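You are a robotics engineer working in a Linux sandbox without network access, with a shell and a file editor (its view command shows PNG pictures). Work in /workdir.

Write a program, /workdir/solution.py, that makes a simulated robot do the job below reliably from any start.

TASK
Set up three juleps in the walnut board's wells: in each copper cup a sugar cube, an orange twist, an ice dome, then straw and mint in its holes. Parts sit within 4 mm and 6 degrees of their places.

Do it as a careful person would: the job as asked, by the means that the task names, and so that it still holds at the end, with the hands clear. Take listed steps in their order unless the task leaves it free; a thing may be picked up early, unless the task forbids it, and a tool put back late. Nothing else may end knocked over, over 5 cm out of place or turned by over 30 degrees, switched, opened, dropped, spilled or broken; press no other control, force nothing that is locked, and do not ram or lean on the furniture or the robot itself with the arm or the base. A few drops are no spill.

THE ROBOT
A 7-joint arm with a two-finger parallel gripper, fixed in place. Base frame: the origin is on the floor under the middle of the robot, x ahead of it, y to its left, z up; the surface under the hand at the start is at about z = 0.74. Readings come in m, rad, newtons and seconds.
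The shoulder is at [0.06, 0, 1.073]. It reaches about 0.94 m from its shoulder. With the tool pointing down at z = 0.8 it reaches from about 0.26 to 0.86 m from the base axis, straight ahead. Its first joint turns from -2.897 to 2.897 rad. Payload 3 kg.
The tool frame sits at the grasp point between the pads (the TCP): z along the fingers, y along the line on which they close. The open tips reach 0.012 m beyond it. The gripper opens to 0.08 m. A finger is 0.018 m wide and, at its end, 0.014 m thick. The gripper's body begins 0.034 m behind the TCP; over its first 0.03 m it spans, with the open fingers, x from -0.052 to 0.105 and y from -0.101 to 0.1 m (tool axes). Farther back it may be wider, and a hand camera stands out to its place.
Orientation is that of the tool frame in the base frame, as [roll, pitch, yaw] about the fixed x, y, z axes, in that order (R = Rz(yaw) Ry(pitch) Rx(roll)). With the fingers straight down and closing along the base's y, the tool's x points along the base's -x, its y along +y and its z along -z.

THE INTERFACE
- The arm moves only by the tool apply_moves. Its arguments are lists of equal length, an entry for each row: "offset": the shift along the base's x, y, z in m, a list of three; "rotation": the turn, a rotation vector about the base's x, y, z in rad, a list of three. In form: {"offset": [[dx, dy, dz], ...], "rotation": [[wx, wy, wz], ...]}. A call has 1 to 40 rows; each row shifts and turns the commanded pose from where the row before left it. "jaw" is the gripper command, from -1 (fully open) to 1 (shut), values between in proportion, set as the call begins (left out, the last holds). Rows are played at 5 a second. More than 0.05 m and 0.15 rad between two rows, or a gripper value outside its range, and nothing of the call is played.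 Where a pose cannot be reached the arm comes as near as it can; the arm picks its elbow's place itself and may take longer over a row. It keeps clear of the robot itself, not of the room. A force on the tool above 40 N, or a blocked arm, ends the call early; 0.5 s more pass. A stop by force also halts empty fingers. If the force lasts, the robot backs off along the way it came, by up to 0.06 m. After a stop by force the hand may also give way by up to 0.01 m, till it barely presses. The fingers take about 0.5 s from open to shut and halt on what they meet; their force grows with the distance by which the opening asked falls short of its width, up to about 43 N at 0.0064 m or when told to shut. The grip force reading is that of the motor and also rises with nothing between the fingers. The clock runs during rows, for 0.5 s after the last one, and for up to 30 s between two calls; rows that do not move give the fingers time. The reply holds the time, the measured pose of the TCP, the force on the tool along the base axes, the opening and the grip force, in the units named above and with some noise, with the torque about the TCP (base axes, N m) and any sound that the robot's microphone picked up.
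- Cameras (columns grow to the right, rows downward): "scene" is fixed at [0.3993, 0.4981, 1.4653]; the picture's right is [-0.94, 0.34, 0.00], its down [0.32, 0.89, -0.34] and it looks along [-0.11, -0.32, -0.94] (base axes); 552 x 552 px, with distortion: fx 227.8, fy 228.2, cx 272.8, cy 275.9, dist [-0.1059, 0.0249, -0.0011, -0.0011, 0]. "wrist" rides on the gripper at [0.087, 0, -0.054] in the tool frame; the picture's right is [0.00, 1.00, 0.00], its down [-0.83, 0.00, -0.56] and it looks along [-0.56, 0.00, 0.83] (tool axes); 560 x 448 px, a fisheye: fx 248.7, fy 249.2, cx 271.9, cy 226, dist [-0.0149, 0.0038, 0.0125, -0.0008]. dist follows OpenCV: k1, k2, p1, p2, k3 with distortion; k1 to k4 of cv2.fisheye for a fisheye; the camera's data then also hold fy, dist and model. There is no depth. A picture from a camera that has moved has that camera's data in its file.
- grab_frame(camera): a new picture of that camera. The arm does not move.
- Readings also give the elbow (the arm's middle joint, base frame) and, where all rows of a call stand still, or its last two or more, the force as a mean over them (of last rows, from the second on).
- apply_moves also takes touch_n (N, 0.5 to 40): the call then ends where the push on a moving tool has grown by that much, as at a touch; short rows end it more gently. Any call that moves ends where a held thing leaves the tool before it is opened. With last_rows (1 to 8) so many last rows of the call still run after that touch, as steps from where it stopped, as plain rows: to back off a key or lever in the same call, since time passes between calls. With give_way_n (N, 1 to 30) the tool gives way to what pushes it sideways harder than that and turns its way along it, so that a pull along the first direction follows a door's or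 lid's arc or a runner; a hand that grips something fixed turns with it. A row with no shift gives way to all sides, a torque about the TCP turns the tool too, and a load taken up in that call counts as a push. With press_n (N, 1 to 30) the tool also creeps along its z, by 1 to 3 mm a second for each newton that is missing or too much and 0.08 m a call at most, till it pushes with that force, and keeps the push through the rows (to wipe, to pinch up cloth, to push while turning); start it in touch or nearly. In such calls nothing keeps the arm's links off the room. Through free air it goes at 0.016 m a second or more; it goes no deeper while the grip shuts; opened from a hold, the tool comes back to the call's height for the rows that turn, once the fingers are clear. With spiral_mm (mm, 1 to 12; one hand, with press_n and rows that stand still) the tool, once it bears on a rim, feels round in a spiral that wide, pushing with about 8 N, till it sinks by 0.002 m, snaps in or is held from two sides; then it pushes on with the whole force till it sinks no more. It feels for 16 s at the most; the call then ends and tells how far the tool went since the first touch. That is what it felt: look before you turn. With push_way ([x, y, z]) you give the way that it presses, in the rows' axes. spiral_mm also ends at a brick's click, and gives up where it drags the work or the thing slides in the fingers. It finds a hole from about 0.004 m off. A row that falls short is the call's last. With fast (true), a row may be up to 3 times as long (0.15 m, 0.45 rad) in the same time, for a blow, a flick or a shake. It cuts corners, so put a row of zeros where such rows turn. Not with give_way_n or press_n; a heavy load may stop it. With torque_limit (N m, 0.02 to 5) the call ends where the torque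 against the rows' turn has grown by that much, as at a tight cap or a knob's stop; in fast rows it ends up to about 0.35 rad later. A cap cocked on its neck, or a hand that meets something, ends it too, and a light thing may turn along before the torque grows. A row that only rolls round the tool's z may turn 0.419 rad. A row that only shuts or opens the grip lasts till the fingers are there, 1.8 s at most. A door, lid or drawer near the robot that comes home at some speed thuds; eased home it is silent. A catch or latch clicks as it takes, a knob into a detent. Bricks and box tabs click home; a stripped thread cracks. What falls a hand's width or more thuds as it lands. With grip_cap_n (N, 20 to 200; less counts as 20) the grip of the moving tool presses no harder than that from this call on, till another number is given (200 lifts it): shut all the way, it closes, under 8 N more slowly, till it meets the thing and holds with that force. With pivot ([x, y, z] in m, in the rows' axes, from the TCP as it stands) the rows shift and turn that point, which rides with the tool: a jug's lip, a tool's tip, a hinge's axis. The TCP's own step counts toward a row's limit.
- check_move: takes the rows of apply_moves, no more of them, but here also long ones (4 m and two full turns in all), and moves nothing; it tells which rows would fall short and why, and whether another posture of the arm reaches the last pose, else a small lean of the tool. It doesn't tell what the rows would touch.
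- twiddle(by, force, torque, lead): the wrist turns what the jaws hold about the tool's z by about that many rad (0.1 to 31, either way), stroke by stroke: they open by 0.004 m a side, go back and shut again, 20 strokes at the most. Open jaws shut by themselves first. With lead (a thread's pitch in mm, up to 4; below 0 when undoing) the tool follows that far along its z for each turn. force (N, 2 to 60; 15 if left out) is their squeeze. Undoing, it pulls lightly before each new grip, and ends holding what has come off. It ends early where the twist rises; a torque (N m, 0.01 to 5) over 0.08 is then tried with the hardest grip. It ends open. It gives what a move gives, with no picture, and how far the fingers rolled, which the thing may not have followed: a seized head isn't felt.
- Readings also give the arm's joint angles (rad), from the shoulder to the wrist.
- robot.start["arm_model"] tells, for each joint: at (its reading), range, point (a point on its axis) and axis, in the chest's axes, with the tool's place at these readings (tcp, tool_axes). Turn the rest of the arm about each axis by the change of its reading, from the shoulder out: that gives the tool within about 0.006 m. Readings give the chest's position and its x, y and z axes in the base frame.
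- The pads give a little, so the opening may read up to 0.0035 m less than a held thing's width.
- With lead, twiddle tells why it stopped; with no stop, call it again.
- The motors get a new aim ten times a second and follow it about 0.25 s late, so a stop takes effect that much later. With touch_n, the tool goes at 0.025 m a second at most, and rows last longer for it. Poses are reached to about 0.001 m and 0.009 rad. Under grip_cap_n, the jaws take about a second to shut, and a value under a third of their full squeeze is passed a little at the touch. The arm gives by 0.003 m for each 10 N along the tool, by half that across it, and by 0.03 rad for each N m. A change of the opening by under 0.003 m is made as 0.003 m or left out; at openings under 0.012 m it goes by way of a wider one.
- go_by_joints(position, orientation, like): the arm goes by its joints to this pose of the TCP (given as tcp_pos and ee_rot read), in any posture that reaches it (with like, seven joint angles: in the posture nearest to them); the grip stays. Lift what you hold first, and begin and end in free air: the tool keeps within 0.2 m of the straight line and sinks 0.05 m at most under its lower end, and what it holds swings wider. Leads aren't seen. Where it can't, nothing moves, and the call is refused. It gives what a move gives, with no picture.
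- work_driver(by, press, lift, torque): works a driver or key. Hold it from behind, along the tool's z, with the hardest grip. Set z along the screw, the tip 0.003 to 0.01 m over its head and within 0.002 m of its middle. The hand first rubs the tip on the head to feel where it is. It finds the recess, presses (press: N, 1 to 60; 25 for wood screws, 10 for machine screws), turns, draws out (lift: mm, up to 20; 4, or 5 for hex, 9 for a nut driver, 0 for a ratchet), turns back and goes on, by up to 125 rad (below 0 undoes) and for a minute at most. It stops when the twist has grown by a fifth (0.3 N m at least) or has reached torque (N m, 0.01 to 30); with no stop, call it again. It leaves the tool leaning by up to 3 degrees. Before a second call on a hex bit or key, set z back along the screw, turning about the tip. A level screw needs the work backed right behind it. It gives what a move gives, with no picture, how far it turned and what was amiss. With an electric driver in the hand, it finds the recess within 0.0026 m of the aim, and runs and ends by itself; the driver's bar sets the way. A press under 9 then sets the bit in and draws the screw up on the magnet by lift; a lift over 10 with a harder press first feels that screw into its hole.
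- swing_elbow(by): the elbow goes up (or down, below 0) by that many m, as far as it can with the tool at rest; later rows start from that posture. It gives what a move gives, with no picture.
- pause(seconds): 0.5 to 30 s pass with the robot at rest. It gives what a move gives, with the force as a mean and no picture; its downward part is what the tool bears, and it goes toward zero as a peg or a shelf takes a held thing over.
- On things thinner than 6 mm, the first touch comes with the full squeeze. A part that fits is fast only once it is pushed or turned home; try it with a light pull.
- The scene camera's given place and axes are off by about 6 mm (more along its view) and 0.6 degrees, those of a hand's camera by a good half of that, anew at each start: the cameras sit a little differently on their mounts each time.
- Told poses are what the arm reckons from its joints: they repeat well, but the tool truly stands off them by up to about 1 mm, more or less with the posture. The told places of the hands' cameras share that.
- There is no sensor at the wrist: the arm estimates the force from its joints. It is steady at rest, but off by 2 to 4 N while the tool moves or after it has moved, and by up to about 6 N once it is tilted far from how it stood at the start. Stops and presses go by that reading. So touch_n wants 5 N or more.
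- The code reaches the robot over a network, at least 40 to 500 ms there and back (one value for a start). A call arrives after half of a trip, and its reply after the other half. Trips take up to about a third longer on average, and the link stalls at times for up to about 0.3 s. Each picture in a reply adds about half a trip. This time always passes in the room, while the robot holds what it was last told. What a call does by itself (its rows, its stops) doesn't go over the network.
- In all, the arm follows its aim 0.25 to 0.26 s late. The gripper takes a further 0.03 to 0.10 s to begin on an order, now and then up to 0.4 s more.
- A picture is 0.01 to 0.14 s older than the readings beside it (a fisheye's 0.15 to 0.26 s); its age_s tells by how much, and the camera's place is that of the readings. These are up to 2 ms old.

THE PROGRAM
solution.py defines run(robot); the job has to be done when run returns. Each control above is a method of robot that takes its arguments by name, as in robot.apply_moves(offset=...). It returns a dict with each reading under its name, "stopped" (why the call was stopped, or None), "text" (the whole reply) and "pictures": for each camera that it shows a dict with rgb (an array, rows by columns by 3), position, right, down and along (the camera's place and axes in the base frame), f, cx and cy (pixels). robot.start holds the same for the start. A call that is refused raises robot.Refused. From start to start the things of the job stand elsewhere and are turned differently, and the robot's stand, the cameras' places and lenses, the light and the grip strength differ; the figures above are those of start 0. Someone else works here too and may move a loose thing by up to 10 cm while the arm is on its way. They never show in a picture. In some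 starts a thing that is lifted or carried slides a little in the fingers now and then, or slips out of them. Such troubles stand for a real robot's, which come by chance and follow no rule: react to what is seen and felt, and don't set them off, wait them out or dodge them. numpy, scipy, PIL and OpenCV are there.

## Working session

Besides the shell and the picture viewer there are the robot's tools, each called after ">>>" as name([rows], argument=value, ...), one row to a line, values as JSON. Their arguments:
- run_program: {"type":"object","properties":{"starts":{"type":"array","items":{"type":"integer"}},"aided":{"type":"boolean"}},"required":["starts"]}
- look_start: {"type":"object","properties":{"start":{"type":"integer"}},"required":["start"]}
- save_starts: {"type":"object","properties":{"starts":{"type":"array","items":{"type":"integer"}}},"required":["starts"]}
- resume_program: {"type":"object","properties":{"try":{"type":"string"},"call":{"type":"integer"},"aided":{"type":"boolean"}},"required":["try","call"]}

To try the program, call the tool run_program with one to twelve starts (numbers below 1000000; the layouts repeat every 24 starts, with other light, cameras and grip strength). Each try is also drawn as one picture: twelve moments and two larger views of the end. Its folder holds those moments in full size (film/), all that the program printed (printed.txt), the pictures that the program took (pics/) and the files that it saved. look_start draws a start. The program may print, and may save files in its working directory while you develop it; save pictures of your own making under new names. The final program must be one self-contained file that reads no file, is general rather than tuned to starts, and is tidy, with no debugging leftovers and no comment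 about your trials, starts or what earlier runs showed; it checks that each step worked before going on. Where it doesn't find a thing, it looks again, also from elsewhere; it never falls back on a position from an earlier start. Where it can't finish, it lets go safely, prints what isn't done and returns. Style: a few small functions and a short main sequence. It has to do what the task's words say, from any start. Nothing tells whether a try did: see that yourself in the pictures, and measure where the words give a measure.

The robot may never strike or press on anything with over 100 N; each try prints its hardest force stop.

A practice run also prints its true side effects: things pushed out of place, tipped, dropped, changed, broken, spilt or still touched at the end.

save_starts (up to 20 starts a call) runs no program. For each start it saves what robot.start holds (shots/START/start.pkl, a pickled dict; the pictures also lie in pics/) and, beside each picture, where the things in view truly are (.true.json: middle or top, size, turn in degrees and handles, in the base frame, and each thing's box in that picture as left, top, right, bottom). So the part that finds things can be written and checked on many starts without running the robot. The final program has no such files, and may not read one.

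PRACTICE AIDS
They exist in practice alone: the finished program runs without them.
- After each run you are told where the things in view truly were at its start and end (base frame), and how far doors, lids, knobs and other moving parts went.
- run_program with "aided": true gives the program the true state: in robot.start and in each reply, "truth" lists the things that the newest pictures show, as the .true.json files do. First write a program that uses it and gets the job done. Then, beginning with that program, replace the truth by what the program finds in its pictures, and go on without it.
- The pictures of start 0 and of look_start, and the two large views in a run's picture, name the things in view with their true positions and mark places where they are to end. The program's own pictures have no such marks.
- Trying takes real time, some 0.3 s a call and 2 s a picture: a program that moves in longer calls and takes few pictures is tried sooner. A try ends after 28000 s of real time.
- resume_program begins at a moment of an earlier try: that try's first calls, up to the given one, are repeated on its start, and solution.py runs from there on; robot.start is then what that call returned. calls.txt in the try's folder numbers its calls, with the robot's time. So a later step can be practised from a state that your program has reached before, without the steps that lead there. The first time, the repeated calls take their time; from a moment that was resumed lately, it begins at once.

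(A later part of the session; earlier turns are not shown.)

```bash
cd /workdir && cat src/f_stick.py src/g_room.py
```

```text
# ------------------------------------------------------------------ finding straws and stalks

def leaf(picture):
    return ramp(np.minimum(-1.5 * picture.red - 0.6 * picture.blue, -0.9 * picture.blue + 0.05), 0.08, 0.32)


def soot(picture):
    return ramp(picture.light, -0.6, -1.3) * ramp(picture.red, 0.3, 0.15)


def thin(layer):
    """What is left of a layer without its broad patches."""
    return cv2.morphologyEx(layer, cv2.MORPH_TOPHAT, cv2.getStructuringElement(cv2.MORPH_ELLIPSE, (19, 19)))


def agreed_points(pictures, layers, middle, reach):
    """Points in the room on which the marked pixels of several pictures agree."""
    rng, cloud, levels = np.random.default_rng(0), [], COUNTER + np.arange(0.001, 0.14, 0.002)
    wide = [cv2.dilate(layer, np.ones((2, 2))) for layer in layers]
    for picture, layer in zip(pictures, layers):
        smooth = cv2.GaussianBlur(layer, (0, 0), 1.5)
        crest = (smooth >= cv2.dilate(smooth, np.ones((1, 3)))) | (smooth >= cv2.dilate(smooth, np.ones((3, 1))))
        pixels = np.argwhere(crest & (layer > 0.5) & (picture.free > 0))[:, ::-1]
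        if len(pixels):
            ground = picture.on_level(pixels, COUNTER + 0.03)
            pixels = pixels[np.maximum(np.abs(ground - middle)[:, :2].max(1) - reach,
                                       np.linalg.norm(ground - picture.place, axis=1) - 0.5) < 0.03]
        if len(pixels):
            pixels = rng.permutation(pixels)[:700]
            rays = picture.rays(pixels)[:, None]
            points = picture.place + rays * (levels[:, None] - picture.place[2]) / rays[..., 2:]
            others = [k for k, other in enumerate(pictures) if other is not picture]
            support = blend([pictures[k] for k in others], [wide[k] for k in others], points)
            cloud.append(points[np.arange(len(points)), support.argmax(1)][support.max(1) > 0.45])
    return np.vstack(cloud + [np.zeros((0, 3))])


def straight_runs(cloud, most=8):
    """Stretches of a stick's length that a cloud covers well, as their middle and direction."""
    rng, runs = np.random.default_rng(0), []
    if len(cloud):
        cloud = cloud[np.unique(np.round(cloud / 0.002), axis=0, return_index=True)[1]]
    while len(cloud) > 10 and len(runs) < most:
        best = (0, None)
        for a in cloud[rng.integers(len(cloud), size=150)]:
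            near = cloud[np.linalg.norm(cloud - a, axis=1) < 0.1] - a
            ways = unit(rng.permutation(near[np.linalg.norm(near, axis=1) > 0.03])[:30])
            along = ways @ near.T
            close = (near ** 2).sum(1) - along ** 2 < 0.0025 ** 2
            for k in np.argsort(-close.sum(1))[:6]:
                covered = len(np.unique(np.round(along[k, close[k]] / 0.004)))
                if covered > best[0]:
                    best = (covered, near[close[k]] + a)
        if best[0] < 9:
            break
        middle = best[1].mean(0)
        way = np.linalg.svd(best[1] - middle, full_matrices=False)[2][0]
        runs.append((middle, way))
        along = (cloud - middle) @ way
        cloud = cloud[(np.linalg.norm(cloud - middle - np.outer(along, way), axis=1) > 0.007) | (abs(along) > 0.1)]
    return runs


def fit_line(pictures, layers, start, end, radius):
    """Fits a stretch of a stick to the stripes that it makes in the pictures; tells the share that was met."""
    share = 0.0
    for reach in (0.005, 0.003):
        way, steps = unit(end - start), np.linspace(0, 1, 24)[:, None]
        points, span, marks = start + steps * (end - start), np.arange(-40, 41) * (reach + 2 * radius) / 40, []
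        stripe = np.where(np.abs(span) < radius, 1.0, -1.0)[np.abs(span) < 2 * radius]
        for picture, layer in zip(pictures, layers):
            across = unit(np.cross(way, points - picture.place))
            pixels, weight = picture.view_of(points[:, None] + span[:, None] * across[:, None])
            slant = np.linalg.norm(np.cross(way, unit(points - picture.place)), axis=1)
            match = ndimage.correlate1d(picture.at(layer, pixels), 2 * stripe / len(stripe), mode="nearest")
            match[:, np.abs(span) > reach] = -1.0
            crest = np.maximum(match - 0.7 * match.max(1, keepdims=True), 0.0) + 1e-9
            spot = points + across * (crest @ span / crest.sum(1))[:, None]
            normal = unit(np.cross(way, spot - picture.place))
            marks.append(np.c_[steps, normal, (normal * spot).sum(1), weight.min(1) * slant ** 2, match.max(1)])
        marks = np.vstack(marks)
        step, normal, level = marks[:, :1], marks[:, 1:4], marks[:, 4]
        weight, clear = marks[:, 5] / (marks[:, 5].max() + 1e-9), ramp(marks[:, 6], 0.15, 0.45)
        rows = np.c_[(1 - step) * normal, step * normal]
        ends = prior = np.r_[start, end]
        for _ in range(8):
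            gap = (rows @ ends - level) / 0.0006
            trust = weight * clear / (1 + gap ** 2)
            ends = prior + np.linalg.solve((rows.T * trust) @ rows + 0.01 * np.eye(6), (rows.T * trust) @ (level - rows @ prior))
        start, end = ends[:3], ends[3:]
        share = (weight * clear * (np.abs(gap) < 2)).sum() / (weight.sum() + 1e-9)
    return start, end, share


def line_end(pictures, layers, guess, way, reach):
    """Where a stripe that runs along way stops, near the guess, and how sharply."""
    span = np.arange(-reach, reach, 0.0004)
    profile = blend(pictures, layers, guess + np.outer(span, way))
    drop = -ndimage.gaussian_filter1d(profile, 5.0, order=1, mode="nearest")
    return guess + span[drop.argmax()] * way, drop.max() * 12.5


def fit_mint(pictures, middle, way):
    """The stalk whose stem runs through middle."""
    layers, span = [leaf(p) for p in pictures], np.arange(-0.11, 0.11, 0.002)
    line = middle + np.outer(span, way)
    green = [ramp(-1.5 * p.red - 0.6 * p.blue, 0.12, 0.3) for p in pictures]
    bulk = ndimage.gaussian_filter1d(blend(pictures, green, line[:, None] + ring_round(way, 0.007)).mean(1), 2.5)
    core, options = blend(pictures, layers, line), []
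    for side in (1, -1):
        behind = side * (span[:, None] - span)
        stem = (behind > 0.015) & (behind < CROWN)
        score = np.minimum(bulk, 0.6) + 0.2 * bulk + (stem * (core - bulk)).sum(1) / 47
        options.append((score.max(), side, score.argmax()))
    _, side, at = max(options)
    low, high, share = fit_line(pictures, layers, line[at] - 0.1 * side * way, line[at] - 0.022 * side * way, STEM_RADIUS)
    way = unit(high - low)
    foot, sharp = line_end(pictures, layers, low - 0.011 * way, -way, 0.008)
    if sharp < 0.3:
        foot = low + (0.1 - CROWN) * way
    return Part(MINT, foot, bearing(way), way, quality=share * (bulk[at] > 0.3))


def find_mint(pictures, middle, reach):
    cloud = agreed_points(pictures, [thin(leaf(p)) for p in pictures], middle, reach + 0.06)
    return sure([fit_mint(pictures, *run) for run in straight_runs(cloud)], 0.42)


def fit_straw(pictures, middle, way):
    """The straw that runs through middle, measured from its upper end."""
    layers, way = [soot(p) for p in pictures], way * np.sign(way[2] + 1e-9)
    low, high, _ = fit_line(pictures, layers, middle - 0.025 * way, middle + 0.025 * way, STRAW_RADIUS)
    way = unit(high - low)
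    line = (low + high) / 2 + np.outer(np.arange(-0.02, 0.11, 0.002), way)
    stripe = blend(pictures, layers, line) - blend(pictures, layers, line[:, None] + ring_round(way, 0.009)).mean(1)
    top = line[np.argmax(np.cumsum(stripe - 0.25))]
    low, high, share = fit_line(pictures, layers, top - 0.08 * way, top - 0.008 * way, STRAW_RADIUS)
    way = unit(high - low)
    top, _ = line_end(pictures, layers, high + 0.008 * way, way, 0.012)
    foot = top - STICK * way
    if way[2] > 0.95 and abs(foot[2] - COUNTER - 0.012) < 0.014:
        return Part(STRAW, foot + (COUNTER + 0.006 - foot[2]) * way, way=way, quality=share)
    return Part(STRAW, foot, way=way, quality=0.0)


def find_straws(pictures, middle, reach):
    cloud = agreed_points(pictures, [thin(soot(p)) for p in pictures], middle, reach)
    return sure([fit_straw(pictures, *run) for run in straight_runs(cloud)], 0.6)


def stain(kind, picture):
    return leaf(picture) if kind is MINT else soot(picture)


def fit_planted(kind, pictures, seat):
    """The straw or stalk that stands in a dome's hole."""
    layers = [stain(kind, picture) for picture in pictures]
    rises = np.linspace(0.006, 0.034 if kind is MINT else 0.062, 8)[:, None]
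    trials = np.stack(np.meshgrid(*[np.linspace(-1, 1, count) for count in (7, 7, 1, 13, 13, 1)]), -1).reshape(-1, 1, 6)
    lines = seat + HOLE_DEPTH * UP + trials[..., :3] * [0.0045, 0.0045, 0] + rises * (UP + trials[..., 3:] * [0.16, 0.16, 0])
    line = lines[blend(pictures, [cv2.GaussianBlur(layer, (0, 0), 2) for layer in layers], lines).mean(1).argmax()]
    low, high, share = fit_line(pictures, layers, line[0], line[-1], kind.outline[0][1])
    way = unit(high - low)
    return Part(kind, low + way * (seat[2] - low[2]) / way[2], way=way, quality=share)


def fit_held(picture, kind, pose):
    """The straw or stalk that hangs from the fingers about at this pose, measured by its free end."""
    layers = [stain(kind, picture)]
    low, high, share = fit_line([picture], layers, pose(0.008 * UP), pose((kind.grip - 0.03) * UP), kind.outline[0][1])
    way = unit(high - low)
    end, sharp = line_end([picture], layers, low - 0.008 * way, -way, 0.02)
    top, ray = high + 0.03 * way - picture.place, unit(end - picture.place)
    foot = picture.place + ray * (ray @ top + np.sqrt(max((ray @ top) ** 2 - top @ top + kind.grip ** 2, 0.0)))
    stick = Part(kind, foot, quality=share * (sharp > 0.3))
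    stick.pose = Pose(foot, turn(swing(pose.R[:, 2], picture.place + top - foot)) @ pose.R)
    return stick


FINDERS = {BOARD.name: find_boards, CUP.name: find_cups, CUBE.name: find_cubes, TWIST.name: find_twists,
           DOME.name: find_domes, STRAW.name: find_straws, MINT.name: find_mint}


def find(kind, pictures, middle, reach, **where):
    """The things of a kind that the pictures show within reach of a place, the best seen first."""
    return [part for part in FINDERS[kind.name](pictures, middle, reach, **where) if apart(part.middle, middle) < reach]


# ------------------------------------------------------------------ what stands on the counter

class Pair:
    """The heights that two pictures, taken side by side from one level, show by stereo."""
    CELL, LEVEL, RANGE = 0.0013, COUNTER - 0.012, 128

    def __init__(self, a, b):
        self.lens, base = a.place, apart(a.place, b.place)
        self.along = heading(bearing(b.place - a.place))
        self.across = np.cross(UP, self.along)
        x, y = np.meshgrid(np.arange(-0.3 - self.RANGE * self.CELL, 0.4, self.CELL), np.arange(-0.36, 0.36, self.CELL))
        plane = at_height(a.place, self.LEVEL) + x[..., None] * self.along + y[..., None] * self.across
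        self.corner = plane[0, 0]
        spots = [picture.pixels(plane) for picture in (a, b)]
        left, right = (np.uint8(np.clip(110 * np.sqrt(p.at(p.rgb, at) / 50), 0, 255)) for p, at in zip((a, b), spots))
        matcher = cv2.StereoSGBM_create(0, self.RANGE, 5, P1=300, P2=2400, disp12MaxDiff=1, uniquenessRatio=10,
                                        speckleWindowSize=60, speckleRange=2, mode=cv2.STEREO_SGBM_MODE_SGBM_3WAY)
        shift = matcher.compute(left, right) / 16.0
        free = [cv2.erode(p.at(p.free, at), np.ones((7, 7))) > 0 for p, at in zip((a, b), spots)]
        rows, columns = np.indices(shift.shape)
        known = (shift > 0) & free[0] & free[1][rows, np.clip(columns - shift.astype(int), 0, columns)]
        rise = shift * self.CELL / (base + shift * self.CELL)
        points = plane + (self.lens - plane) * rise[..., None]
        self.height = np.where(known, points[..., 2], np.nan).astype(np.float32)
        raised = points[..., 2] > COUNTER + 0.012
        self.points = np.vstack([points[::2, ::2][(known & raised)[::2, ::2]],
                                 points[::12, ::12][(known & ~raised)[::12, ::12]]])

    def gap(self, points):
        """How far below the points the surface is seen, along the lines of sight; nan where unknown."""
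        spot = self.lens + (points - self.lens) * ((self.LEVEL - self.lens[2]) / (points[:, 2:] - self.lens[2]))
        cells = np.round([(spot - self.corner) @ self.across / self.CELL, (spot - self.corner) @ self.along / self.CELL])
        return points[:, 2] - ndimage.map_coordinates(self.height, cells, order=0, cval=np.nan)


def surfaces(pictures):
    """Points on the counter and on what stands there, where the stereo pairs of a row of pictures agree."""
    pairs = [Pair(a, b) for a, b in zip(pictures, pictures[1:])
             if 0.03 < apart(a.place, b.place) < 0.12 and abs(a.place[2] - b.place[2]) < 0.004]
    points = np.vstack([pair.points for pair in pairs])
    points = points[np.unique(np.round(points / 0.003) @ [1e6, 1e3, 1], return_index=True)[1]]
    agree = through = 0
    for pair in pairs:
        gap = pair.gap(points)
        agree, through = agree + (np.abs(gap) < 0.005), through + (gap > 0.012)
    return points[(agree >= 3) & (agree > 0.8 * through)]


def with_cards(points, middle, far):
    """Carries the leaning cards at the back on up to their tops, which lie too near the camera for stereo."""
    cards = points[((points - middle) @ far > 0.15) & (points[:, 2] > COUNTER + 0.045)][::3]
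    slope = UP + np.tan(np.radians(30)) * far
    return np.vstack([points] + [(cards + rise * slope)[cards[:, 2] + rise < 1.01] for rise in np.arange(0, 0.22, 0.01)])


def hand_skin(width):
    """Points on the fingers, the gripper's body, the camera and the wrist, in the tool frame."""
    boxes = [([-0.021, -0.102, -0.044], [0.021, 0.102, -0.034], 0.005),
             ([-0.032, -0.104, -0.1], [0.032, 0.104, -0.042], 0.006),
             ([-0.052, -0.021, -0.085], [0.11, 0.021, -0.041], 0.006)]
    for side in (-1, 1):
        for back, front, thick in ((0.002, FINGERTIP, 0.015), (-0.01, 0.002, 0.02), (-0.034, -0.01, 0.026)):
            boxes.append(([-PAD[0], side * width / 2, back], [PAD[0], side * (width / 2 + thick), front], 0.004))
    wrist = [radius * circle(40) - back * UP for back, radius in zip(np.arange(0.1, 0.3, 0.01), [0.047] * 5 + [0.062] * 15)]
    return np.vstack([box_skin(*box) for box in boxes] + wrist)


class Relief:
    """The height of everything on the counter, to keep the hand and its load clear of it."""
    MARGINS = (0.0, 0.003, 0.006, 0.010, 0.016)
    FINES = (12.0, 3.0, 1.2, 0.5, 0.2)

    def __init__(self, points, parts, middle):
        self.grid = Grid(middle, 0.8, 0.002)
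        low = points[:, 2] < COUNTER + 0.018
        self.counter = cv2.morphologyEx(self.drawn(points), cv2.MORPH_CLOSE, self.disc(0.02)) > 0
        own = cv2.dilate(self.drawn(np.vstack([part.pose(skin(part.kind)) for part in parts])), self.disc(0.011))
        dish = self.drawn(np.array([part.pose(0.02 * UP) for part in parts if part.kind in (CUBE, TWIST)]).reshape(-1, 3))
        dish = cv2.dilate(dish, self.disc(0.045))
        self.taken = (dish > 0) | (own > COUNTER + 0.06)
        own = np.maximum(own + 0.008, dish)
        self.fixed = cv2.dilate(self.drawn(points[~low & (points[:, 2] > own[self.cells(points)])]), np.ones((2, 2)))
        self.stand(parts)

    def disc(self, radius):
        size = 2 * int(np.ceil(radius / self.grid.cell)) + 1
        return cv2.getStructuringElement(cv2.MORPH_ELLIPSE, (size, size))

    def cells(self, points):
        cells = np.clip(np.round(self.grid.cells(points)).astype(int), 0, self.grid.size - 1)
        return cells[..., 1], cells[..., 0]

    def drawn(self, points):
        image = np.zeros((self.grid.size, self.grid.size), np.float32)
        np.maximum.at(image, self.cells(points), points[:, 2].astype(np.float32))
        return image

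    def stand(self, parts):
        """Takes these parts as standing among the fixed things."""
        heights = np.maximum(self.fixed, self.drawn(np.vstack([part.pose(skin(part.kind)) for part in parts])))
        self.ceilings = [cv2.dilate(heights, self.disc(margin)) + margin for margin in self.MARGINS]
        return self

    def fine(self, points):
        """A cost that grows as the points come near to anything, or to what stands above them."""
        if points[:, 2].min() < COUNTER + 0.001:
            return np.inf
        cells = self.cells(points)
        depths = [(ceiling[cells] - points[:, 2]).max() for ceiling in self.ceilings]
        return sum(fine * (0.3 + 0.7 * ramp(depth, 0, 0.015)) for fine, depth in zip(self.FINES, depths) if depth > 0)

    def open_spots(self):
        """Places on the bare counter, those with the most room round them first."""
        def room(blocked):
            return cv2.distanceTransform(np.uint8(~blocked), cv2.DIST_L2, 5) * self.grid.cell

        level = np.minimum(room(~self.counter), room(self.taken | (self.ceilings[0] > 0)))
        return self.grid.peaks(np.minimum(level, 0.09) + 0.2 * np.minimum(room(self.ceilings[0] > COUNTER + 0.04), 0.2)
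                               + 0.01 * level, 0.06, 0.02, COUNTER, most=60)

    def headroom(self, points):
        """How far the points have to be raised to pass over everything."""
        return (np.maximum(self.ceilings[-1][self.cells(points)], COUNTER + 0.03) - points[:, 2]).max()
```

```bash
cd /workdir && cat src/h_plan.py src/i_hand.py src/j_job.py
```

```text
# ------------------------------------------------------------------ choosing a grip

def tips(pose):
    """The corners of the fingertips, seen along the line on which they close."""
    return pose([[-PAD[0], 0, FINGERTIP], [PAD[0], 0, FINGERTIP]])


def grasp_on(kind, tilt, yaw):
    """The tool's pose in a part's frame. A stalk's leaves are taken near the fingertips, which then clear the counter."""
    return Pose(kind.grip * UP, facing(yaw, tilt)).backed(0.004 if kind is MINT else 0.0)


def crown_grasps(stalk):
    """Tool poses that take a lying stalk by its leaves from any side, with the fingers beside its stem."""
    crown, poses = stalk.pose(CROWN * UP), []
    for yaw in np.arange(ROUND) * 2 * np.pi / ROUND:
        across, along = -stalk.way @ heading(yaw), abs(stalk.way @ heading(yaw + np.pi / 2)) + 1e-6
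        aside = max(0.0, PAD[0] + 0.002 + (STEM_RADIUS - np.hypot(0.010 * along, 0.016 * across) * abs(across)) / along)
        for tilt in (0.0, 0.25, -0.25, 0.5, -0.5):
            pose = Pose(crown - np.sign(across) * aside * heading(yaw), facing(yaw, tilt))
            poses.append(pose.shifted(UP * (crown[2] - 0.011 - tips(pose)[:, 2].min())))
    return poses


def parting(kind):
    """The opening that lets go of a part."""
    return kind.opening if kind in (CUP, DOME, MINT) else kind.width + 0.005


def release_pose(kind, seat, grasp):
    """The tool's pose for letting go of a part over its seat, the fingertips just clear of the cup or the straw."""
    pose = seat @ grasp
    if kind in (CUP, STRAW):
        return pose
    top = seat.p[2] + (STICK + 0.003 if kind is MINT else CUP_HEIGHT - kind.seat[2] + 0.0015)
    return pose.shifted(UP * (top - tips(pose)[:, 2].min()))


def sight_line(grasp):
    """Points between the camera and the foot of a held stick, in the tool frame."""
    return np.linspace(LENS, grasp.inverse()(0.03 * UP), 40)[:-4]


class Planner:
    """Weighs tool poses by the room round the hand and by the arm's reach."""
    LIMIT = 9.0

    def __init__(self, joints, relief):
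        self.joints, self.relief = joints, relief

    def cost(self, pose, hand):
        lean = np.arccos(np.clip(-pose.R[2, 2], -1, 1))
        if lean > 1.55:
            return np.inf
        return max(self.relief.fine(pose(hand)), self.relief.fine(pose.backed(0.04)(hand))) + 0.3 * lean ** 2

    def reaches(self, pose):
        inward = -0.02 * heading(self.joints.azimuth(pose.p))
        return all(self.joints.solve(near) is not None
                   for near in (pose, pose.backed(0.04), pose.shifted(0.05 * UP), pose.shifted(0.12 * UP + inward)))

    def costs(self, poses, hand, within=4.0):
        """The cost of each pose; those out of reach, and those much worse than the best, count as impossible."""
        costs, best = np.array([self.cost(pose, hand) for pose in poses]), np.inf
        for k in np.argsort(costs):
            if costs[k] < min(self.LIMIT, best + within) and self.reaches(poses[k]):
                best = min(best, costs[k])
            else:
                costs[k] = np.inf
        return costs

    def best(self, poses, opening):
        """The least cost among the poses, and the pose that has it."""
        costs = self.costs(poses, hand_skin(opening), 0.0)
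        return costs.min(), poses[costs.argmin()]

    def grasp(self, part, seat, at_pick, at_seat):
        """The cost of the best way to take a part to its seat, the grasp, and the seat's turn that goes with it,
        given what else stands about at either end."""
        kind, best = part.kind, (np.inf, None, 0.0)
        yaws = np.arange(kind.sides) * 2 * np.pi / kind.sides
        spin = np.abs(wrap(yaws[:, None] - yaws))
        alike = np.abs(wrap(spin, 2 * np.pi / kind.turns)) < 1e-6
        turning = np.where(alike, 0.0 if kind.turns == ROUND else 2.0 * (spin > 0.1), np.inf)
        grasps = [[grasp_on(kind, tilt, yaw) for yaw in yaws] for tilt in kind.tilts]
        self.relief.stand(at_pick)
        picks = [self.costs([part.pose @ grasp for grasp in row], hand_skin(kind.opening)) + 0.1 * rank
                 for rank, row in enumerate(grasps)]
        self.relief.stand(at_seat)
        for row, pick in zip(grasps, picks):
            if pick.min() < best[0]:
                hand = np.vstack([hand_skin(parting(kind))] + [sight_line(row[0])] * (kind is MINT))
                total = pick[:, None] + turning + self.costs([release_pose(kind, seat, g) for g in row], hand)
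                i, j = np.unravel_index(total.argmin(), total.shape)
                if total[i, j] < best[0]:
                    best = total[i, j], row[i], yaws[j] - yaws[i]
        return best


# ------------------------------------------------------------------ moving, looking and gripping

class Trouble(Exception):
    """Something that keeps a step from going as planned."""


class Hand(Arm):
    """The arm with its camera and its load. It keeps clear of what its relief holds."""

    def __init__(self, robot):
        super().__init__(robot)
        self.mount, self.white, self.relief = np.zeros(6), None, None
        self.load = self.held = None

    def shape(self):
        """Points on the hand and its load, in the tool frame."""
        load = [self.held(skin(self.load.kind, 0.004))] if self.load else []
        return np.vstack([hand_skin(self.width)] + load)

    def headroom(self, pose, shape):
        return self.relief.headroom(pose(shape)) if self.relief else 0.0

    def holds(self, kind):
        return self.squeeze > 0.6 and abs(self.width - kind.width) < 0.004

    def go(self, *poses, **options):
        arrived = self.move(*poses, **options)
        if self.load and not self.holds(self.load.kind):
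            raise Trouble(f"a {self.load.kind.name} slipped from the fingers")
        if not arrived:
            raise Trouble("the arm was stopped on its way")

    def within_reach(self, pose):
        """The pose, drawn towards the middle of the arm's range as far as it has to be."""
        way = heading(self.joints.azimuth(pose.p)) * np.sign(0.55 - apart(pose.p, self.joints.shoulder))
        nearer = (pose.shifted(pull * way) for pull in np.arange(0, 0.3, 0.015))
        return next((near for near in nearer if self.joints.solve(near) is not None), pose)

    def travel(self, goal):
        """Goes to a pose, over whatever stands in the way."""
        shape, path = self.shape(), [self.aim] + self.steps(self.aim, goal, 0.015)
        rises = [self.headroom(pose, shape) for pose in path]
        if max(rises) <= 0.001:
            return self.go(goal)
        level = max(pose.p[2] + max(rise, 0.0) for pose, rise in zip(path, rises))
        first, last = (self.within_reach(Pose(at_height(end.p, level), end.R)) for end in (self.aim, goal))
        self.go(first, first, last, last, goal)

    def settle(self, pose, level=0.004, tries=6):
        """Takes up a pose exactly, making up for the play in the joints; tells whether it came level enough."""
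        for _ in range(tries):
            shift, spin = pose.p - self.pose.p, turn_vector(pose.R @ self.pose.R.T)
            if np.abs(shift).max() < 0.0005 and np.hypot(*spin[:2]) < level and abs(spin[2]) < 0.01:
                return True
            self.go(Pose(self.aim.p + 0.7 * shift, turn(0.7 * spin) @ self.aim.R))
        return False

    def frame(self):
        self.go(self.aim, self.aim)
        return self.robot.grab_frame(camera="wrist")["pictures"]["wrist"], self.pose, self.width

    def snap(self):
        return Picture(*self.frame(), self.mount, self.white)

    def aim_lens(self, lens, yaw, tilt=0.0):
        """Takes the camera to a place, or as near as the arm and the things on the counter let it."""
        azimuth, shape = self.joints.azimuth(lens), self.shape()
        yaw = azimuth + np.clip(0.8 + wrap(yaw - azimuth - 0.8), -1.85, 3.45)
        way = heading(azimuth) * np.sign(0.55 - apart(lens, self.joints.shoulder))
        for pull, lean in product(np.arange(0, 0.3, 0.02), (0.0, 0.15, 0.3)):
            R = turn(lean * np.cross(UP, way)) @ facing(yaw, tilt)
            pose = Pose(lens + pull * way - R @ LENS, R)
            pose = pose.shifted(UP * max(self.headroom(pose, shape), 0.0))
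            if self.joints.solve(pose) is not None:
                return self.travel(pose)

    def look(self, lens, yaw, tilt=0.0):
        self.aim_lens(lens, yaw, tilt)
        return self.snap()

    def look_round(self, spot, yaw, height=0.16):
        """Three pictures of a spot from above."""
        return [self.look(spot + turn(yaw * UP) @ (height * np.array([ahead, left, 1.0])), yaw, -0.15)
                for ahead, left in ((-0.35, 0.3), (-0.35, -0.3), (0.1, 0.0))]

    def grip(self, part, grasp):
        """Closes on a part and works out how it sits between the pads."""
        self.open(part.kind.pinch)
        self.go(self.aim)
        if not self.holds(part.kind):
            raise Trouble(f"the fingers missed a {part.kind.name}")
        off = self.pose.inverse() @ part.pose @ grasp
        self.load = part
        self.held = Pose(off.p * [1, 0, 1], turn(turn_vector(off.R) * [0, 1, 0])) @ grasp.inverse()

    def release(self):
        """Lets go, and draws the fingers back."""
        part, self.load = self.load, None
        part.pose = self.pose @ self.held
        self.open(parting(part.kind))
        self.go(self.aim, self.aim.backed(0.04), stride=0.015)


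# ------------------------------------------------------------------ knowing the counter

class Counter:
    """The board, the parts that lie loose, and those that have been put in their places."""

    def __init__(self, hand, middle, far):
        self.hand, self.middle, self.far = hand, middle, far
        self.board, self.loose, self.placed = None, [], [{}, {}, {}]

    def things(self, *but):
        placed = [part for well in self.placed for part in well.values()]
        return [part for part in [self.board, *self.loose, *placed] if part not in but]

    def refresh(self):
        self.hand.relief.stand(self.things(self.hand.load))

    def host(self, kind, well):
        return self.board if kind is CUP else self.placed[well][(DOME if kind in (STRAW, MINT) else CUP).name]

    def seat(self, kind, well):
        host = self.host(kind, well)
        axes = turn((host if host.kind is DOME else self.board).yaw * UP)
        return Pose(host.foot + axes @ (np.array(kind.seat) + [(kind is CUP) * (well - 1) * WELL_PITCH, 0, 0]), axes)

    def note(self, kind, pictures, middle, reach):
        """Replaces what was known of a kind's loose parts round a place by what the pictures show."""
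        placed = [well[kind.name] for well in self.placed if kind.name in well]
        kept = [part for part in self.loose if part.kind is kind and apart(part.middle, middle) >= reach]
        seen = [part.face(self.far - np.pi / 2) if kind in (CUBE, DOME) else part for part in find(kind, pictures, middle, reach)
                if all(np.linalg.norm(part.middle - other.middle) > 0.015 for other in placed + kept)]
        self.loose = [part for part in self.loose if part.kind is not kind] + (seen + kept)[:3 - len(placed)]

    def sweep(self, shift=0.0):
        """Pictures of the whole working area, taken in rows."""
        far, left = heading(self.far), heading(self.far + np.pi / 2)
        rows = ((-0.21, np.linspace(0.32, -0.38, 11), 0.0), (-0.03, np.linspace(-0.38, 0.32, 11), 0.0),
                (0.1, np.linspace(0.26, -0.3, 9), np.pi))
        return [self.hand.look(self.middle + (depth + shift + 0.02 * (-1) ** k) * far + side * left + 1.07 * UP,
                               self.far + yaw, -0.25)
                for depth, sides, yaw in rows for k, side in enumerate(sides)]

    def search(self, kinds, pictures):
        for kind in kinds:
            self.note(kind, pictures, self.middle - 0.1 * heading(self.far) - 0.03 * heading(self.far + np.pi / 2), 0.45)


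def overview(hand, shift):
    """Frames from high over the counter, all round the front of the robot."""
    frames = []
    for azimuth, radius, yaw in ((-0.1, 0.42, 0), (0.15, 0.55, 0.7), (0.4, 0.45, 0), (0.6, 0.58, -0.7),
                                 (0.85, 0.45, 0), (1.05, 0.58, 0.7), (1.35, 0.45, 0)):
        hand.aim_lens(at_height(hand.joints.shoulder, 1.14) + (radius + shift) * heading(azimuth), azimuth + yaw, -0.15)
        frames.append(hand.frame())
    return frames


def survey(hand):
    """Measures the camera's mount, then finds the parts and all that stands round them."""
    for shift in (0.0, 0.06, -0.05):
        frames = overview(hand, shift)
        hand.white = white_of([frame[0] for frame in frames])
        pictures = [Picture(*frame, hand.mount, hand.white) for frame in frames]
        hand.mount = calibrate(pictures)
        domes = np.array([dome.foot for dome in find(DOME, pictures, np.array([0.45, 0.3, 0.0]), 0.55)[:3]])
        if len(domes) >= 2:
            break
    else:
        raise Trouble("the ice domes are nowhere to be seen")
    middle = at_height(domes.mean(0), 0.0)
    row = np.linalg.svd((domes - domes.mean(0))[:, :2])[2][0]
    counter = Counter(hand, middle, bearing(middle) + wrap(bearing(row) + np.pi / 2 - bearing(middle), np.pi))
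    for shift in (0.0, -0.05):
        pictures = counter.sweep(shift)
        boards = find(BOARD, pictures, middle - 0.12 * heading(counter.far), 0.4)
        if boards:
            break
    else:
        raise Trouble("the board is nowhere to be seen")
    counter.board = boards[0].face(counter.far - np.pi / 2)
    counter.search(KINDS[1:], pictures)
    hand.relief = Relief(with_cards(surfaces(pictures), middle, heading(counter.far)), counter.things(), middle)
    return counter


# ------------------------------------------------------------------ the steps

def plan(counter, part, seat, host=None):
    """The cost of taking a part to a seat, the grasp, and the turn of the seat that goes with it."""
    open_host = host if part.kind in (CUBE, TWIST, DOME) else None
    result = Planner(counter.hand.joints, counter.hand.relief).grasp(
        part, seat, counter.things(part), counter.things(part, open_host))
    counter.refresh()
    return result


def look_closely(counter, part, yaw):
    """Measures a loose part from near by; raises Trouble if it isn't where it was."""
    hand, kind = counter.hand, part.kind
    pictures = hand.look_round(part.middle + UP * (0.04 if kind in (CUP, DOME, STRAW) else 0.0), yaw, 0.2 if kind is MINT else 0.16)
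    seen = [other for other in find(kind, pictures, part.middle, 0.02)
            if np.linalg.norm(other.middle - part.middle) < 0.006 and other.way @ part.way > 0.99]
    if not seen:
        counter.note(kind, hand.look_round(at_height(part.middle, COUNTER), yaw, 0.28), part.middle, 0.16)
        raise Trouble(f"a {kind.name} has been moved")
    spin = turn_vector(seen[0].pose.R.T @ part.pose.R)[2]
    part.pose = seen[0].pose.spun(spin - wrap(spin, 2 * np.pi / kind.turns) * (kind.turns != ROUND))


def take(counter, part, grasp):
    hand, goal = counter.hand, part.pose @ grasp
    hand.open(part.kind.opening)
    hand.travel(goal.backed(0.04))
    hand.snap()
    hand.go(goal, touch_n=6)
    hand.settle(goal)
    hand.grip(part, grasp)
    counter.refresh()


def put(counter, seat):
    hand, kind = counter.hand, counter.hand.load.kind
    hand.go(hand.aim.shifted(0.05 * UP), stride=0.02)
    hand.snap()

    def goal():
        return release_pose(kind, seat, hand.held.inverse())

    hover = {CUP.name: 0.025, DOME.name: 0.06, STRAW.name: HOLE_DEPTH + 0.018, MINT.name: 0.04}.get(kind.name, 0.02)
    hand.travel(goal().shifted(hover * UP))
    picture = hand.snap()
    if kind in (STRAW, MINT):
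        stick = fit_held(picture, kind, hand.pose @ hand.held)
        if stick.quality > 0.6:
            hand.held = hand.pose.inverse() @ stick.pose
            seat = Pose(seat.p, turn(swing(stick.way, UP)) @ stick.pose.R)
    hand.settle(goal().shifted((hover - 0.012) * UP))
    hand.feel(hand.aim.shifted((0.012 - hover) * UP))
    hand.settle(goal(), *((0.0007, 25) if kind in (CUBE, TWIST) else (0.004, 0)))
    hand.snap()
    hand.release()


def stand_up(counter, stick, seat):
    """Takes a leaning straw or stalk by its top and stands it upright in the middle of its hole."""
    hand = counter.hand
    hand.relief.stand(counter.things(stick))
    sides = [grasp_on(stick.kind, 0.0, yaw) for yaw in bearing(seat.R[:, 0]) - stick.yaw + np.array([0, np.pi])]
    costs = Planner(hand.joints, hand.relief).costs([stick.pose @ grasp for grasp in sides], hand_skin(stick.kind.opening))
    counter.refresh()
    if costs.min() == np.inf:
        raise Trouble(f"no room to stand a {stick.kind.name} up")
    take(counter, stick, sides[costs.argmin()])
    hand.snap()
    now = hand.pose @ hand.held
    goal = Pose(seat.p, turn(swing(now.R[:, 2], UP)) @ now.R) @ hand.held.inverse()
    hand.go(hand.aim.shifted(0.003 * UP), goal.shifted(0.003 * UP), stride=0.003)
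    hand.settle(goal.shifted(0.002 * UP))
    hand.go(hand.aim.shifted(-0.002 * UP))
    hand.snap()
    hand.release()


def inspect(counter, kind, well):
    """The part as it stands at its seat, or None."""
    hand, seat = counter.hand, counter.seat(kind, well).p
    yaw = hand.joints.split(hand.aim)[1]
    if kind in (STRAW, MINT):
        hand.open(0.06)
        yaws = counter.board.yaw + np.array([0.25, 0.75, 1.25, 1.75]) * np.pi
        yaws = sorted(yaws, key=lambda yaw: wrap(yaw - hand.joints.azimuth(seat) - 0.8))
        stick = fit_planted(kind, [hand.look(seat + 0.195 * UP - 0.1 * heading(yaw), yaw, 0.3) for yaw in yaws], seat)
        return stick if stick.quality > 0.6 else None
    if kind in (CUBE, TWIST):
        rim = counter.placed[well][CUP.name].pose(CUP_HEIGHT * UP)
        pictures = [hand.look(rim + 0.11 * UP + 0.016 * heading(yaw + side), yaw, -0.1) for side in (0.0, 2.1, 4.2)]
    else:
        pictures = hand.look_round(seat + kind.outline[-1][0] * UP, yaw, 0.14)
    return next(iter(find(kind, pictures, seat, 0.025, floor=seat[2])), None)


def in_place(part, seat):
    """Whether a part sits well within 4 mm and 6 degrees of its seat."""
    turned = 0.0 if part.kind.turns == ROUND else wrap(part.yaw - bearing(seat.R[:, 0]), 2 * np.pi / part.kind.turns)
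    return (max(apart(part.foot, seat.p), apart(part.middle, seat.p)) < 0.0033 and abs(part.foot[2] - seat.p[2]) < 0.003
            and np.hypot(turned, np.arccos(part.way[2])) < np.radians(4.5))


def fit(counter, kind, well):
    """Brings a part of a kind to its place at a well."""
    for _ in range(4):
        try:
            seat = counter.seat(kind, well)
            plans = [(*plan(counter, part, seat, counter.host(kind, well)), part) for part in counter.loose if part.kind is kind]
            if not plans:
                counter.search([kind], counter.sweep(-0.03))
                continue
            cost, grasp, spin, part = min(plans, key=lambda option: option[0])
            if grasp is None:
                print("no grasp")
                return
            counter.hand.open(max(kind.opening, 0.05))
            look_closely(counter, part, counter.hand.joints.split(part.pose @ grasp)[1])
            take(counter, part, grasp)
            put(counter, seat.spun(spin))
            counter.loose.remove(part)
            part.pose = seat
            counter.placed[well][kind.name] = part
            counter.refresh()
            for _ in range(4):
                seen = inspect(counter, kind, well)
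                if seen:
                    part.pose = seen.face(counter.board.yaw).pose if kind is DOME else seen.pose
                    counter.refresh()
                if not seen or in_place(seen, seat) or kind not in (STRAW, MINT):
                    return
                stand_up(counter, part, seat)
            return
        except Trouble as trouble:
            print(trouble)
            hand = counter.hand
            if hand.load:
                hand.snap = lambda: None
                part, hand.load = hand.load, None
                del hand.snap
                hand.snap()
                counter.note(kind, hand.look_round(at_height(hand.pose.p, COUNTER), hand.joints.split(hand.aim)[1], 0.3), hand.pose.p, 0.2)
            counter.refresh()


def run(robot):
    hand = Hand(robot)
    counter = survey(hand)
    for kind in (CUP, CUBE, TWIST, DOME):
        for well in (2, 1, 0):
            fit(counter, kind, well)
    for well in (2, 1, 0):
        for kind in (STRAW, MINT):
            fit(counter, kind, well)
    hand.travel(Pose(at_height(counter.board.foot, 1.1), facing(counter.far)))
    hand.snap()
```

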